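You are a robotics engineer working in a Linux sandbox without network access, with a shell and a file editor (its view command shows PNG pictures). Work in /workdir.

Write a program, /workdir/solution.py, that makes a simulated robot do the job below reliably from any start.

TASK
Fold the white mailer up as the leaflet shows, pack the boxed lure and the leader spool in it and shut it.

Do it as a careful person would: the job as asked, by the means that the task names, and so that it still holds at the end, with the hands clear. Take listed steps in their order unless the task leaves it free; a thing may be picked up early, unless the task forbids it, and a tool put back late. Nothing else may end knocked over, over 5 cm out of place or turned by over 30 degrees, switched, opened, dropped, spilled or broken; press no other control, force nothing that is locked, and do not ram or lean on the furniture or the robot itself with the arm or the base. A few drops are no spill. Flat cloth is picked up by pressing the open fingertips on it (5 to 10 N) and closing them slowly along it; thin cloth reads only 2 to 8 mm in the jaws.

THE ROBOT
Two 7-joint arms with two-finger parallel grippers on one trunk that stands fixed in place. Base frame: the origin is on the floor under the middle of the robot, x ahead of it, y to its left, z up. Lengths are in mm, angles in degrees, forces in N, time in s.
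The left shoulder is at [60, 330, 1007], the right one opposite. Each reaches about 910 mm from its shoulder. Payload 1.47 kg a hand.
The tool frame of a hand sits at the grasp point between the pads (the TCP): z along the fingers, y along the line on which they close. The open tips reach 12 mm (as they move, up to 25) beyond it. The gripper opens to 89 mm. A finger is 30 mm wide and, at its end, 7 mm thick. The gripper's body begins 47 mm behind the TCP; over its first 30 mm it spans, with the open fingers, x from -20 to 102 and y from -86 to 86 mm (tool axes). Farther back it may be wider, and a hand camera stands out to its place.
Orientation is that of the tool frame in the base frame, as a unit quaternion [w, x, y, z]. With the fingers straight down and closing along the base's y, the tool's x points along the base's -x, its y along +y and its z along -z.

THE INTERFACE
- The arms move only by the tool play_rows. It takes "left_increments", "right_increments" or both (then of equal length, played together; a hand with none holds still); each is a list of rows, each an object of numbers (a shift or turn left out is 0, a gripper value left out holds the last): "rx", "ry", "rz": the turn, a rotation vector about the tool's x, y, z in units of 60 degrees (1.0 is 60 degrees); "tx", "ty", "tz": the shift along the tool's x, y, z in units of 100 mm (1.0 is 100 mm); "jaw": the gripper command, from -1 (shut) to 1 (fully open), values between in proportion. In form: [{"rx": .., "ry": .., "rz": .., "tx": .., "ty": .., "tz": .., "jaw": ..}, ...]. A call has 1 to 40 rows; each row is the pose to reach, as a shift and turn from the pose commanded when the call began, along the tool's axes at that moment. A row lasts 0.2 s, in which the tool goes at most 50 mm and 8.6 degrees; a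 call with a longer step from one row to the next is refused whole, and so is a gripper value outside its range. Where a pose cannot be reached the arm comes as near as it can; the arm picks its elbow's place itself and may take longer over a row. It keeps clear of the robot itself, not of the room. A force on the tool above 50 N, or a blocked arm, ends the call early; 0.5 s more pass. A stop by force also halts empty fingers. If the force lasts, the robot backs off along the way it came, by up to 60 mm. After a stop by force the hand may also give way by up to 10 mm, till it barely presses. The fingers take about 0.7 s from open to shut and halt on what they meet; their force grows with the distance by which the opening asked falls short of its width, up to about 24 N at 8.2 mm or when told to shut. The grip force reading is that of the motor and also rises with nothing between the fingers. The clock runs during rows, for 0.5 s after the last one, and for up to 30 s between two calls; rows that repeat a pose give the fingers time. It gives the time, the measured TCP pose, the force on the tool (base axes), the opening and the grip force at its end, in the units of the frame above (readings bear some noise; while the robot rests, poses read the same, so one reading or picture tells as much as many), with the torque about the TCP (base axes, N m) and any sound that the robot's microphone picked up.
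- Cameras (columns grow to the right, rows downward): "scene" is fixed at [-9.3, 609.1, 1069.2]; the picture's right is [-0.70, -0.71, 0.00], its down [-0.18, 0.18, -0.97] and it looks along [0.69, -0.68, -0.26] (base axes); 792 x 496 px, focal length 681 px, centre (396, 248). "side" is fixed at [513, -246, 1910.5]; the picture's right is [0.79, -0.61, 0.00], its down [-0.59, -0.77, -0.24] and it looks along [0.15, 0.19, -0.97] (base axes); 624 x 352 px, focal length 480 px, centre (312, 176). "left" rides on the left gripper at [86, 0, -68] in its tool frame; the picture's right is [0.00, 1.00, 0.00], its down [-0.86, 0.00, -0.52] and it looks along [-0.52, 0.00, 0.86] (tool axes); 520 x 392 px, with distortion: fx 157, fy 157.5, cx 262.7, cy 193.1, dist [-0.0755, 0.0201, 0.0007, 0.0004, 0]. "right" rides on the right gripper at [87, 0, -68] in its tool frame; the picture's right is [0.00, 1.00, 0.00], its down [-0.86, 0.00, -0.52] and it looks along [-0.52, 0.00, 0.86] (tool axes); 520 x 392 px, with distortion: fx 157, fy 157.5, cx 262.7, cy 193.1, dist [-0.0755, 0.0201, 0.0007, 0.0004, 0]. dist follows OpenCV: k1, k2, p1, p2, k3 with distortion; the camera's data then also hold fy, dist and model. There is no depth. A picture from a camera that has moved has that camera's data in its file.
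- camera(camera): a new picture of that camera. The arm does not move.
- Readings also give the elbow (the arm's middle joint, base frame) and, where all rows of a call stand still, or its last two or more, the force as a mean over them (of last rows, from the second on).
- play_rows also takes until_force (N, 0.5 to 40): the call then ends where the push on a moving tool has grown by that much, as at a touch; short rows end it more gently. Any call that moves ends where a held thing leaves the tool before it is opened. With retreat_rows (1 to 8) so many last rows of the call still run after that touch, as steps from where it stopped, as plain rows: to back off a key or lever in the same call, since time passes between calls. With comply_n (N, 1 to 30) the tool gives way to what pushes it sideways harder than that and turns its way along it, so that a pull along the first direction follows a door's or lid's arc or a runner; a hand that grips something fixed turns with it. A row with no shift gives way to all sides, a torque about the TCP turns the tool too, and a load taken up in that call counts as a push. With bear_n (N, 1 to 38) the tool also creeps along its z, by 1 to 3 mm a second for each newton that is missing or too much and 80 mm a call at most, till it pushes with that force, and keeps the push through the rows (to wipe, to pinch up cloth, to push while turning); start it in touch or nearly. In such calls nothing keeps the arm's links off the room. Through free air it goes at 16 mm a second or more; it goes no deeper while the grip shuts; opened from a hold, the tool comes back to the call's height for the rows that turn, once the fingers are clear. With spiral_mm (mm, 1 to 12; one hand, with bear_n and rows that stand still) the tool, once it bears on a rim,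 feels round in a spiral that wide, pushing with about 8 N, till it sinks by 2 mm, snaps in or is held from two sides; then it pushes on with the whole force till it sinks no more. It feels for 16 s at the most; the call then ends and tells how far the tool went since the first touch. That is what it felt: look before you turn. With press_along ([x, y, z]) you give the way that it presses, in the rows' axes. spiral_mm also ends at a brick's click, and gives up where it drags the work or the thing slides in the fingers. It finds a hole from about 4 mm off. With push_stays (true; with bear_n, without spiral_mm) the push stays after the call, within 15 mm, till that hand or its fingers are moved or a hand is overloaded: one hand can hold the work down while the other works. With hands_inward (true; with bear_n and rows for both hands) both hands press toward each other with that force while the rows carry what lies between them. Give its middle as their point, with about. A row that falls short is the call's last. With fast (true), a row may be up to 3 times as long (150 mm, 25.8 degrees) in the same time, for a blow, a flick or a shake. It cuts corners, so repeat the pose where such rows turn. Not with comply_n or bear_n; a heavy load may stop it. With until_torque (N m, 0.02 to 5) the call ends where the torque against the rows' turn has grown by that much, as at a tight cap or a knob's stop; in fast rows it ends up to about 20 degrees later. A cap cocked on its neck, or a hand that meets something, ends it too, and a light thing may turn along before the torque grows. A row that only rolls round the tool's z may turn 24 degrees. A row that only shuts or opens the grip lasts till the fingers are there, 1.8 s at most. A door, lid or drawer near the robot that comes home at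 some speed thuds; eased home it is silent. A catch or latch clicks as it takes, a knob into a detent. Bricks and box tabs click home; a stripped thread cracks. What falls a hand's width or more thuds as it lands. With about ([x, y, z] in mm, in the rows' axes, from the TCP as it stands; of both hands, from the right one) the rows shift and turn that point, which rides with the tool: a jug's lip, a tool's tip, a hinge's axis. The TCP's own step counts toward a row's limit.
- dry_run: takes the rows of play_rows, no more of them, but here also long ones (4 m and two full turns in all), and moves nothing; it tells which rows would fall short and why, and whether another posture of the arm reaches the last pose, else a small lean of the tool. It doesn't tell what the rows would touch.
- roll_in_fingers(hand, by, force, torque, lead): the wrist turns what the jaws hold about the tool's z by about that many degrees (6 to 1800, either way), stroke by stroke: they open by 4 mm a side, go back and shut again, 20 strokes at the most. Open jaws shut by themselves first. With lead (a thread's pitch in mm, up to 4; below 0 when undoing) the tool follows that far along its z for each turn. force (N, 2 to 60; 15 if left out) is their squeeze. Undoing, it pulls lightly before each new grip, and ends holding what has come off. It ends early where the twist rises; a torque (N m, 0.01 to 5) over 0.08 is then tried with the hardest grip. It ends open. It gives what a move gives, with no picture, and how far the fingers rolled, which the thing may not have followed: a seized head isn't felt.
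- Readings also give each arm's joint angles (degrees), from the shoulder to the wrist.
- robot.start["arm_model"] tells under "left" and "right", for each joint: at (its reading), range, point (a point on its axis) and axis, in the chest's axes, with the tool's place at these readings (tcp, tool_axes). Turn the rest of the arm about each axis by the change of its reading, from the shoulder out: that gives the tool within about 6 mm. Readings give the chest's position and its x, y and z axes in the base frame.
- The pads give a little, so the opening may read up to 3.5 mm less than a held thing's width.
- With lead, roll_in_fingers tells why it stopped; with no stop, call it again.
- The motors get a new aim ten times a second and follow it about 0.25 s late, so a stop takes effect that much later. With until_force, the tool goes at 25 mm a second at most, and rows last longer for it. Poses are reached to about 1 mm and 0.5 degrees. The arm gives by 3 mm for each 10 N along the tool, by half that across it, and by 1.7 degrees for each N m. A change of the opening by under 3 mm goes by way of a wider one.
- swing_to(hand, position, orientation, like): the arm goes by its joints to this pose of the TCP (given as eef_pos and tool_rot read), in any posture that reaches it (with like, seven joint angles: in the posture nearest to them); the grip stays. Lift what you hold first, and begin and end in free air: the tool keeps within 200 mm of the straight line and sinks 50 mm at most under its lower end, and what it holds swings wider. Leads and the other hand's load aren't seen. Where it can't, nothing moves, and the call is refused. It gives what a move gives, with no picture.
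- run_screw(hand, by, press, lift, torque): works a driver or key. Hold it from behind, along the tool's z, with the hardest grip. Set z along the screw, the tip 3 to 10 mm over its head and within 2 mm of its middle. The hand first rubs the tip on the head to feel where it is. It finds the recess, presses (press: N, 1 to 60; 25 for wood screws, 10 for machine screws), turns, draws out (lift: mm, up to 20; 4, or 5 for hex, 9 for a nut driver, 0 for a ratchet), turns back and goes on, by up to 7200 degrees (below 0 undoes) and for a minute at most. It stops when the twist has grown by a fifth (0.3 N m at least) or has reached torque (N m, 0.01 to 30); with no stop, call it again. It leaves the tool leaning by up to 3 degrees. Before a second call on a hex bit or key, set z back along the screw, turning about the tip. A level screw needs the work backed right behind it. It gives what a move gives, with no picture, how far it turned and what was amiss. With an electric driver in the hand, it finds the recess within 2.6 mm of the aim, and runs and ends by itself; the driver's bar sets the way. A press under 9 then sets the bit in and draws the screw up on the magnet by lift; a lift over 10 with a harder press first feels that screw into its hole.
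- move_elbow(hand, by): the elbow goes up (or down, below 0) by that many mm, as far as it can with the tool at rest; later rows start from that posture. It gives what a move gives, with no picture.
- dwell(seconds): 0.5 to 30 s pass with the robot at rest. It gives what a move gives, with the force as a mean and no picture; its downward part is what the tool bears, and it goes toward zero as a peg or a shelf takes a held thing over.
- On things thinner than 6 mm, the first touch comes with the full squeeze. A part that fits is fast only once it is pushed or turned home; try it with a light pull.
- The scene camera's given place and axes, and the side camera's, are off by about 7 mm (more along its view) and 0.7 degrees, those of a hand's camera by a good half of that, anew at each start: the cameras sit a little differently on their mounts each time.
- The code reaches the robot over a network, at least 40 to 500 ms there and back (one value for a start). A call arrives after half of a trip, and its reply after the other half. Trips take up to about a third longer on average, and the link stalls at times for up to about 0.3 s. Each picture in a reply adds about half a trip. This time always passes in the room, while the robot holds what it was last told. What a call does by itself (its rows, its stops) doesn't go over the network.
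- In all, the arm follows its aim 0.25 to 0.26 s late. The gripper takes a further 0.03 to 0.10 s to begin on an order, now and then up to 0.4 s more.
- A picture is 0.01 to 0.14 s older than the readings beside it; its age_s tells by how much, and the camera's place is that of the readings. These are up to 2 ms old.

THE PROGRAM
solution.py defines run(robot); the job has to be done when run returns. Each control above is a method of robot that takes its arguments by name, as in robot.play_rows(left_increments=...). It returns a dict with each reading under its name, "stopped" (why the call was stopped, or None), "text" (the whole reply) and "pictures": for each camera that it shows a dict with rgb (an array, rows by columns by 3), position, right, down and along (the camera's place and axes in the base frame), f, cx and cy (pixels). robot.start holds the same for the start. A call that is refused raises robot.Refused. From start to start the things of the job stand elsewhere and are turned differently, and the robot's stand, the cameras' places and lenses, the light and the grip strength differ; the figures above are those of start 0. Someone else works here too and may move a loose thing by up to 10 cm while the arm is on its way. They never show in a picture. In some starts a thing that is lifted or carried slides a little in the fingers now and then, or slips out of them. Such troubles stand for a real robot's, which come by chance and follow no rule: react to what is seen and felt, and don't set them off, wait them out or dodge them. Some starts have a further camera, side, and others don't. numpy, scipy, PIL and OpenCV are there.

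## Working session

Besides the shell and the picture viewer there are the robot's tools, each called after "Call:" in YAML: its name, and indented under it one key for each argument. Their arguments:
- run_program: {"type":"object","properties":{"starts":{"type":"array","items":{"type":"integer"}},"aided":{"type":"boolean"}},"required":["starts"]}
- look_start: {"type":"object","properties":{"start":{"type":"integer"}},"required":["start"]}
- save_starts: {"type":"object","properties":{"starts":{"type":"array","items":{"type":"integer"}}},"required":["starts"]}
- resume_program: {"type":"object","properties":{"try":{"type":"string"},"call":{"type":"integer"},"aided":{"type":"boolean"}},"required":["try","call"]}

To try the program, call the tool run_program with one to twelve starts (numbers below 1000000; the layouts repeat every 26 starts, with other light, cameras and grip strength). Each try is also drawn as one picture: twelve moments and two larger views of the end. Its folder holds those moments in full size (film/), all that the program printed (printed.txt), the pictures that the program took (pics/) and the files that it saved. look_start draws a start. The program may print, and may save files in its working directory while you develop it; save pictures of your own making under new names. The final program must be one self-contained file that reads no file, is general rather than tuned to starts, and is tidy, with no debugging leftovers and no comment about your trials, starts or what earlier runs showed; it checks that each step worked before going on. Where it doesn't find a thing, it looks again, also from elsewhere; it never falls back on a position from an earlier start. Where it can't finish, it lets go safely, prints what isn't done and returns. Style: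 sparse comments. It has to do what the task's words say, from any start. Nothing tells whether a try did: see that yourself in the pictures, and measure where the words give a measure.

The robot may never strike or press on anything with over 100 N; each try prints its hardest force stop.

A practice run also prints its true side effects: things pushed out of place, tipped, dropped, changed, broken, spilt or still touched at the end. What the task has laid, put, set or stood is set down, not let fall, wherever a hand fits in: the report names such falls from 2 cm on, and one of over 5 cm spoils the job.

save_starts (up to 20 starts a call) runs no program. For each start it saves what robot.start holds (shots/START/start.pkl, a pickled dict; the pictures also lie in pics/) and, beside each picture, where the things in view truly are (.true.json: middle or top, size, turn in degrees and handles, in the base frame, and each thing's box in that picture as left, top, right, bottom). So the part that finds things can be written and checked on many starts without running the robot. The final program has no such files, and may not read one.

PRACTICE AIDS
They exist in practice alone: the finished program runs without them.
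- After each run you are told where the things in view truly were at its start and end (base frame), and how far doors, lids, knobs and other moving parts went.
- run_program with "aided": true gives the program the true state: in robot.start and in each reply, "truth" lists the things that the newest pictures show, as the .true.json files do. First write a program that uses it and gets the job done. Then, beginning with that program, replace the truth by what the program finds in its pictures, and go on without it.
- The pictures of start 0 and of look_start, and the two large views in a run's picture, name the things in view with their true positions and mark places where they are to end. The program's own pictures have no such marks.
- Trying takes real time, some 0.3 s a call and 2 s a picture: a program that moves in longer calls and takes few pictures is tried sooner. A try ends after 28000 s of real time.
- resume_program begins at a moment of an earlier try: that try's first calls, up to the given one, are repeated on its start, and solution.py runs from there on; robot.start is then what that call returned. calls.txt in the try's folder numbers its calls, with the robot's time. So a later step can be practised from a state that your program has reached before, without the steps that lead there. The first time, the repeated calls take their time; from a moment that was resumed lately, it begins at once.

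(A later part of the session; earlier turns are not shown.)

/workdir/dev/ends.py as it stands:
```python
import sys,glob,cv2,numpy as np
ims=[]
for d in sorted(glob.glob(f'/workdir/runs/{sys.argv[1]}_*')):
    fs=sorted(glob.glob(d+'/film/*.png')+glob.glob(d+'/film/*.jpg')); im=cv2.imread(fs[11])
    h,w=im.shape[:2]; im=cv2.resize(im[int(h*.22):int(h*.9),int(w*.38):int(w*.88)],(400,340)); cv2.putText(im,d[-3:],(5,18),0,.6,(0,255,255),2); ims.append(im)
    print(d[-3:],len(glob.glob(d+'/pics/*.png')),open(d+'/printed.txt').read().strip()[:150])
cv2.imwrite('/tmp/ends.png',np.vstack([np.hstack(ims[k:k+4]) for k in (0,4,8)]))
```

```bash
cd /workdir; python dev/ends.py 072; cmp solution.py final_071.py && echo same; cmp solution.py runs/072_start355/solution.py && echo tested; grep -nE "open\(|DBG|truth|pickle|imwrite|\.save|sleep" solution.py; for d in runs/071_* runs/072_*; do echo -n "${d: -3} "; ls $d/pics/*.png | sed -E 's/.*_(l|r|s)[a-z]*\.png/\1/' | tr -d '\n' | tail -c 45; echo; done; ls runs/071_start322/pics | tail -4
```

```text
343 70 The mailer is folded, packed and shut.
344 60 The mailer is folded, packed and shut.
345 62 The mailer is folded, packed and shut.
346 70 The mailer is folded, packed and shut.
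347 60 The mailer is folded, packed and shut.
349 64 The mailer is folded, packed and shut.
350 62 The mailer is folded, packed and shut.
351 63 The mailer is folded, packed and shut.
352 64 The mailer is folded, packed and shut.
353 62 The mailer is folded, packed and shut.
354 64 The mailer is folded, packed and shut.
355 63 The mailer is folded, packed and shut.
same
tested
322 llllrrrrrrrllllllrllrlrlrllllrlrrrrrrrllllrrr
332 llrrrrrrrllllllrllrlrlllrllllrlrrrrrrrllllrrr
333 rlrlrlrlllllrrrrrrllllllrllllrlrrrrrrrllllrrr
334 lllrrrrrrlllllllrllllrlrrlrrrrlrrrrrrrllllrrr
335 lrlrlllllrrrrrrlllllllrllllrrrlrrrrrrrllllrrr
336 lrlrlrlllllrrrrrrllllllrllllrrlrrrrrrrllllrrr
337 lrlrlllllrrrrrrllllllrllllrrrrlrrrrrrrllllrrr
338 rlrlrlrlllllrrrrrrllllllrllllrlrrrrrrrllllrrr
339 rlrlrlrlllllrrrrrrllllllrllllrlrrrrrrrllllrrr
340 rlrlrlrlllllrrrrrrllllllrllllrlrrrrrrrllllrrr
341 rlrlrlrlllllrrrrrrllllllrllllrlrrrrrrrllllrrr
342 lrlrlrlllllrrrrrrllllllrllllrrlrrrrrrrllllrrr
343 rlrlrlrlllllrrrrrrllllllrllllrlrrrrrrrllllrrr
344 rlrlrlllllrrrrrrlllllllrllllrrlrrrrrrrllllrrr
345 rlrlrlrlllllrrrrrrllllllrllllrlrrrrrrrllllrrr
346 rlrlrlrlllllrrrrrrllllllrllllrlrrrrrrrllllrrr
347 rlrlrlrlllllrrrrrrllllllrllllrlrrrrrrrllllrrr
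349 rlrlrlllllrrrrrrrlllllllrllllrlrrrrrrrllllrrr
350 rlrlrlrlllllrrrrrrllllllrllllrlrrrrrrrllllrrr
351 lrlrlrlllllrrrrrrllllllrllllrrlrrrrrrrllllrrr
352 rlrlrlllllrrrrrrlllllllrllllrrlrrrrrrrllllrrr
353 rlrlrlrlllllrrrrrrllllllrllllrlrrrrrrrllllrrr
354 rlrlrlllllrrrrrrrlllllllrllllrlrrrrrrrllllrrr
355 lrlrlrlllllrrrrrrllllllrllllrrlrrrrrrrllllrrr
392_right.json
392_right.png
405_right.json
405_right.png
```

View /tmp/ends.png

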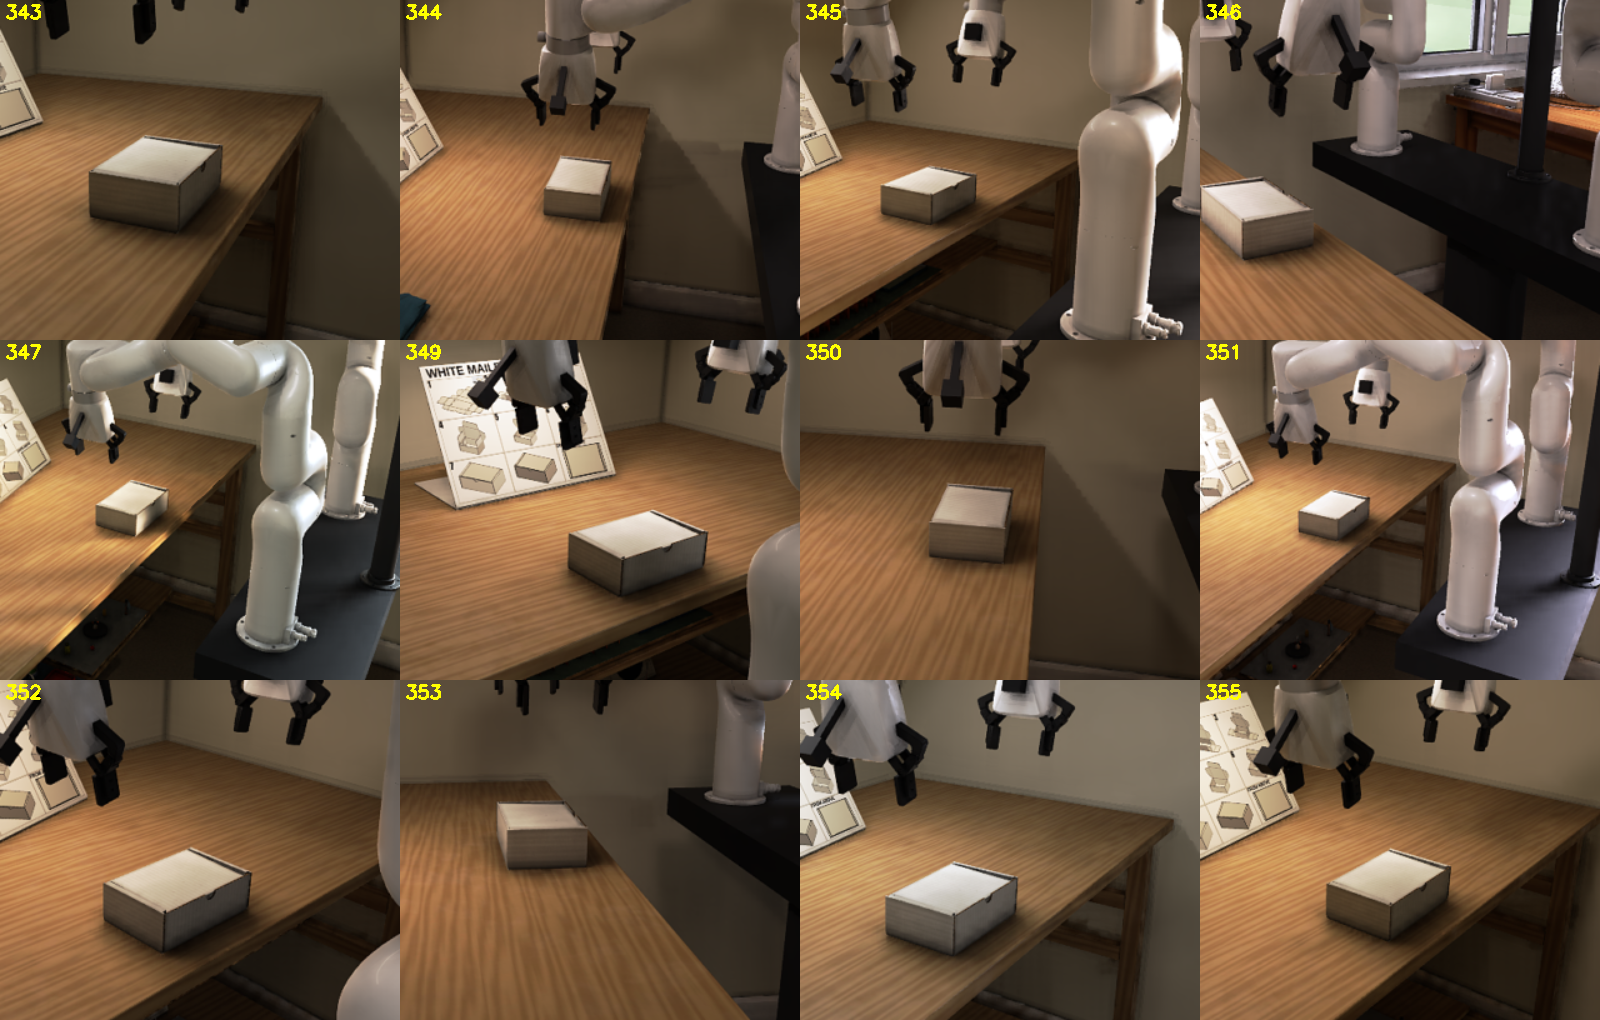

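```bash
cd /workdir; python - <<'E'
import glob,cv2,numpy as np
rows=[]
for s,(a,b) in (('322',(-31,-15)),('332',(-33,-17)),('334',(-30,-14))):
    fs=sorted(glob.glob(f'runs/071_start{s}/pics/*.png'))[a:b]
    ims=[]
    for f in fs:
        im=cv2.resize(cv2.imread(f),(250,188)); cv2.putText(im,s+' '+f.split('/')[-1][:-4],(3,14),0,.45,(0,255,255),1); ims.append(im)
    rows+= [np.hstack(ims[:8]),np.hstack(ims[8:])]
cv2.imwrite('/tmp/slips.png',np.vstack(rows))
E
```

```text
(no output)
```

View /tmp/slips.png

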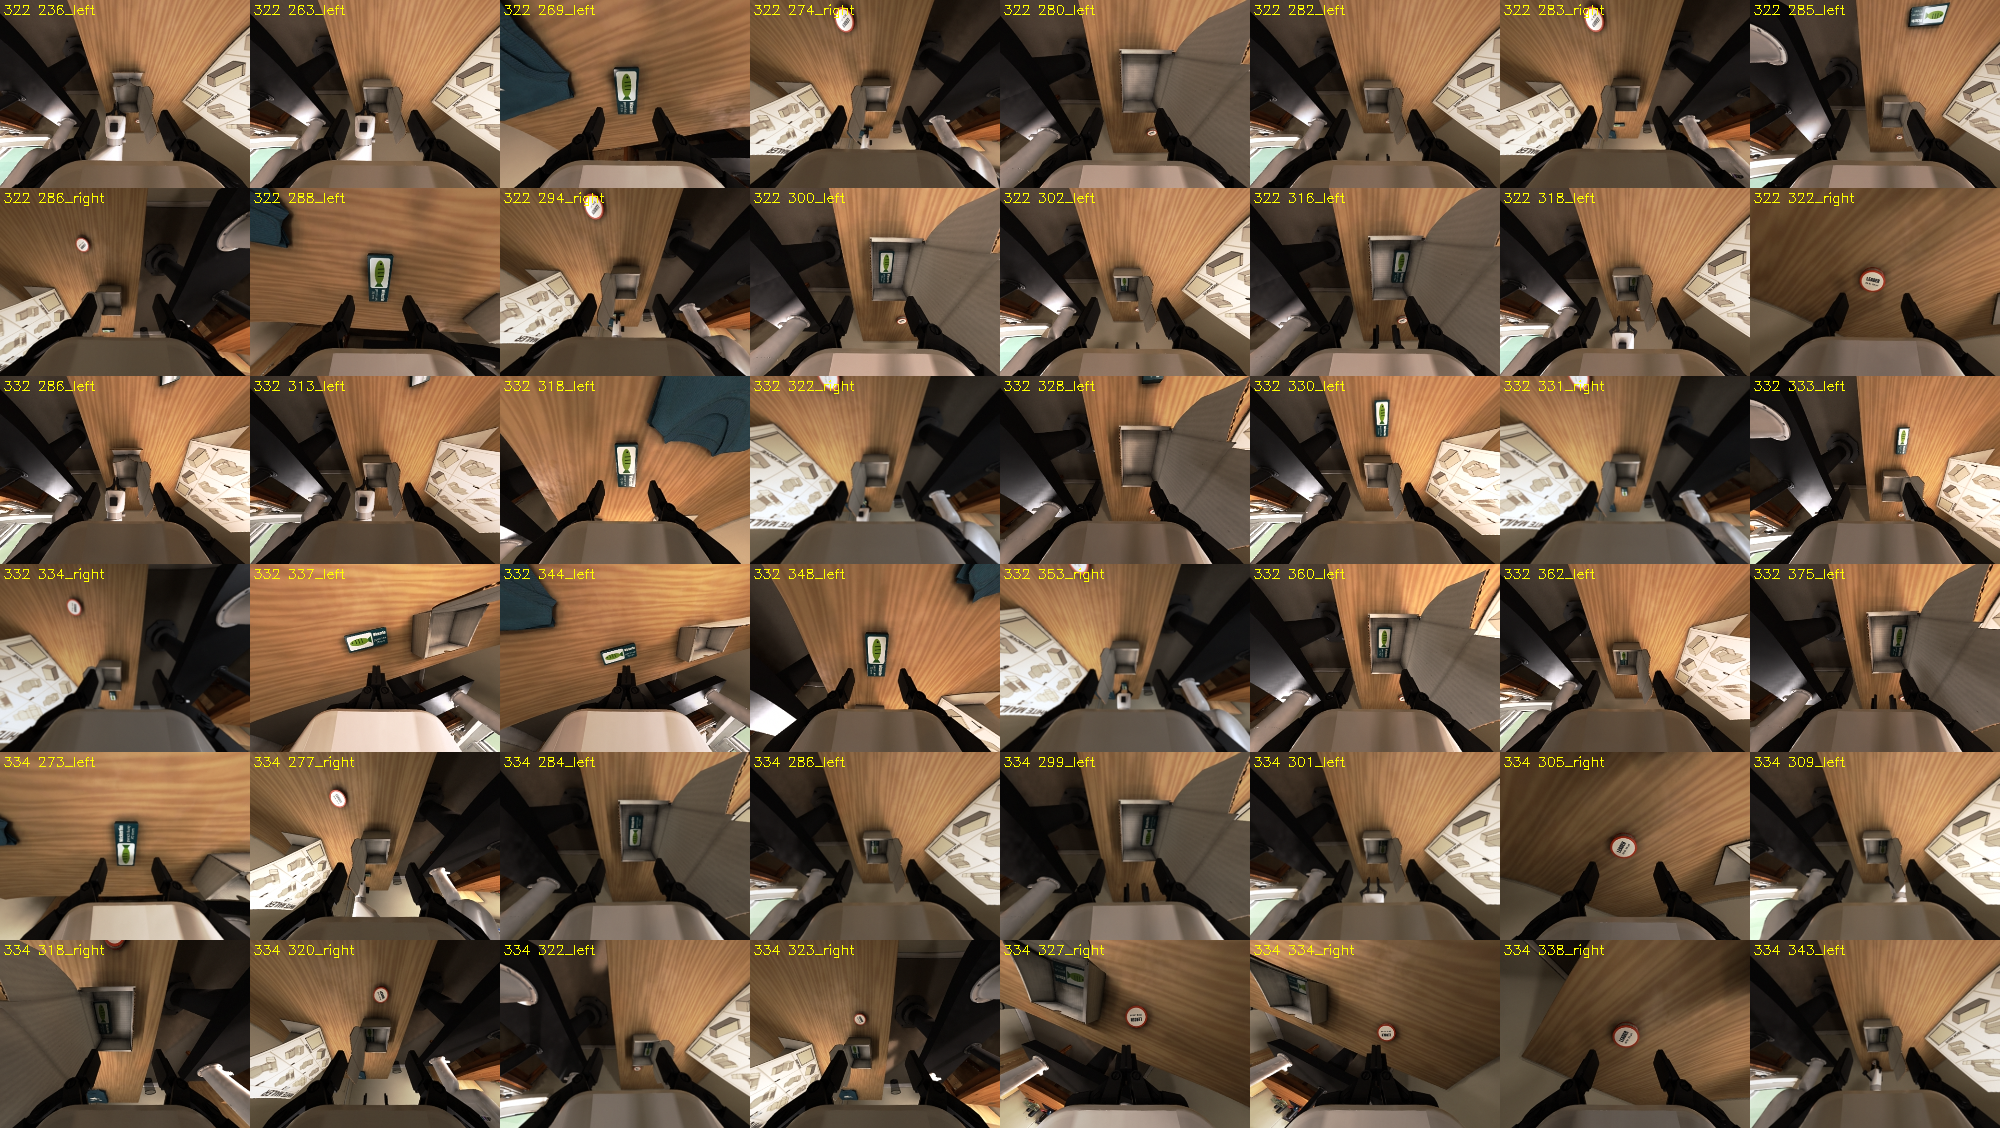

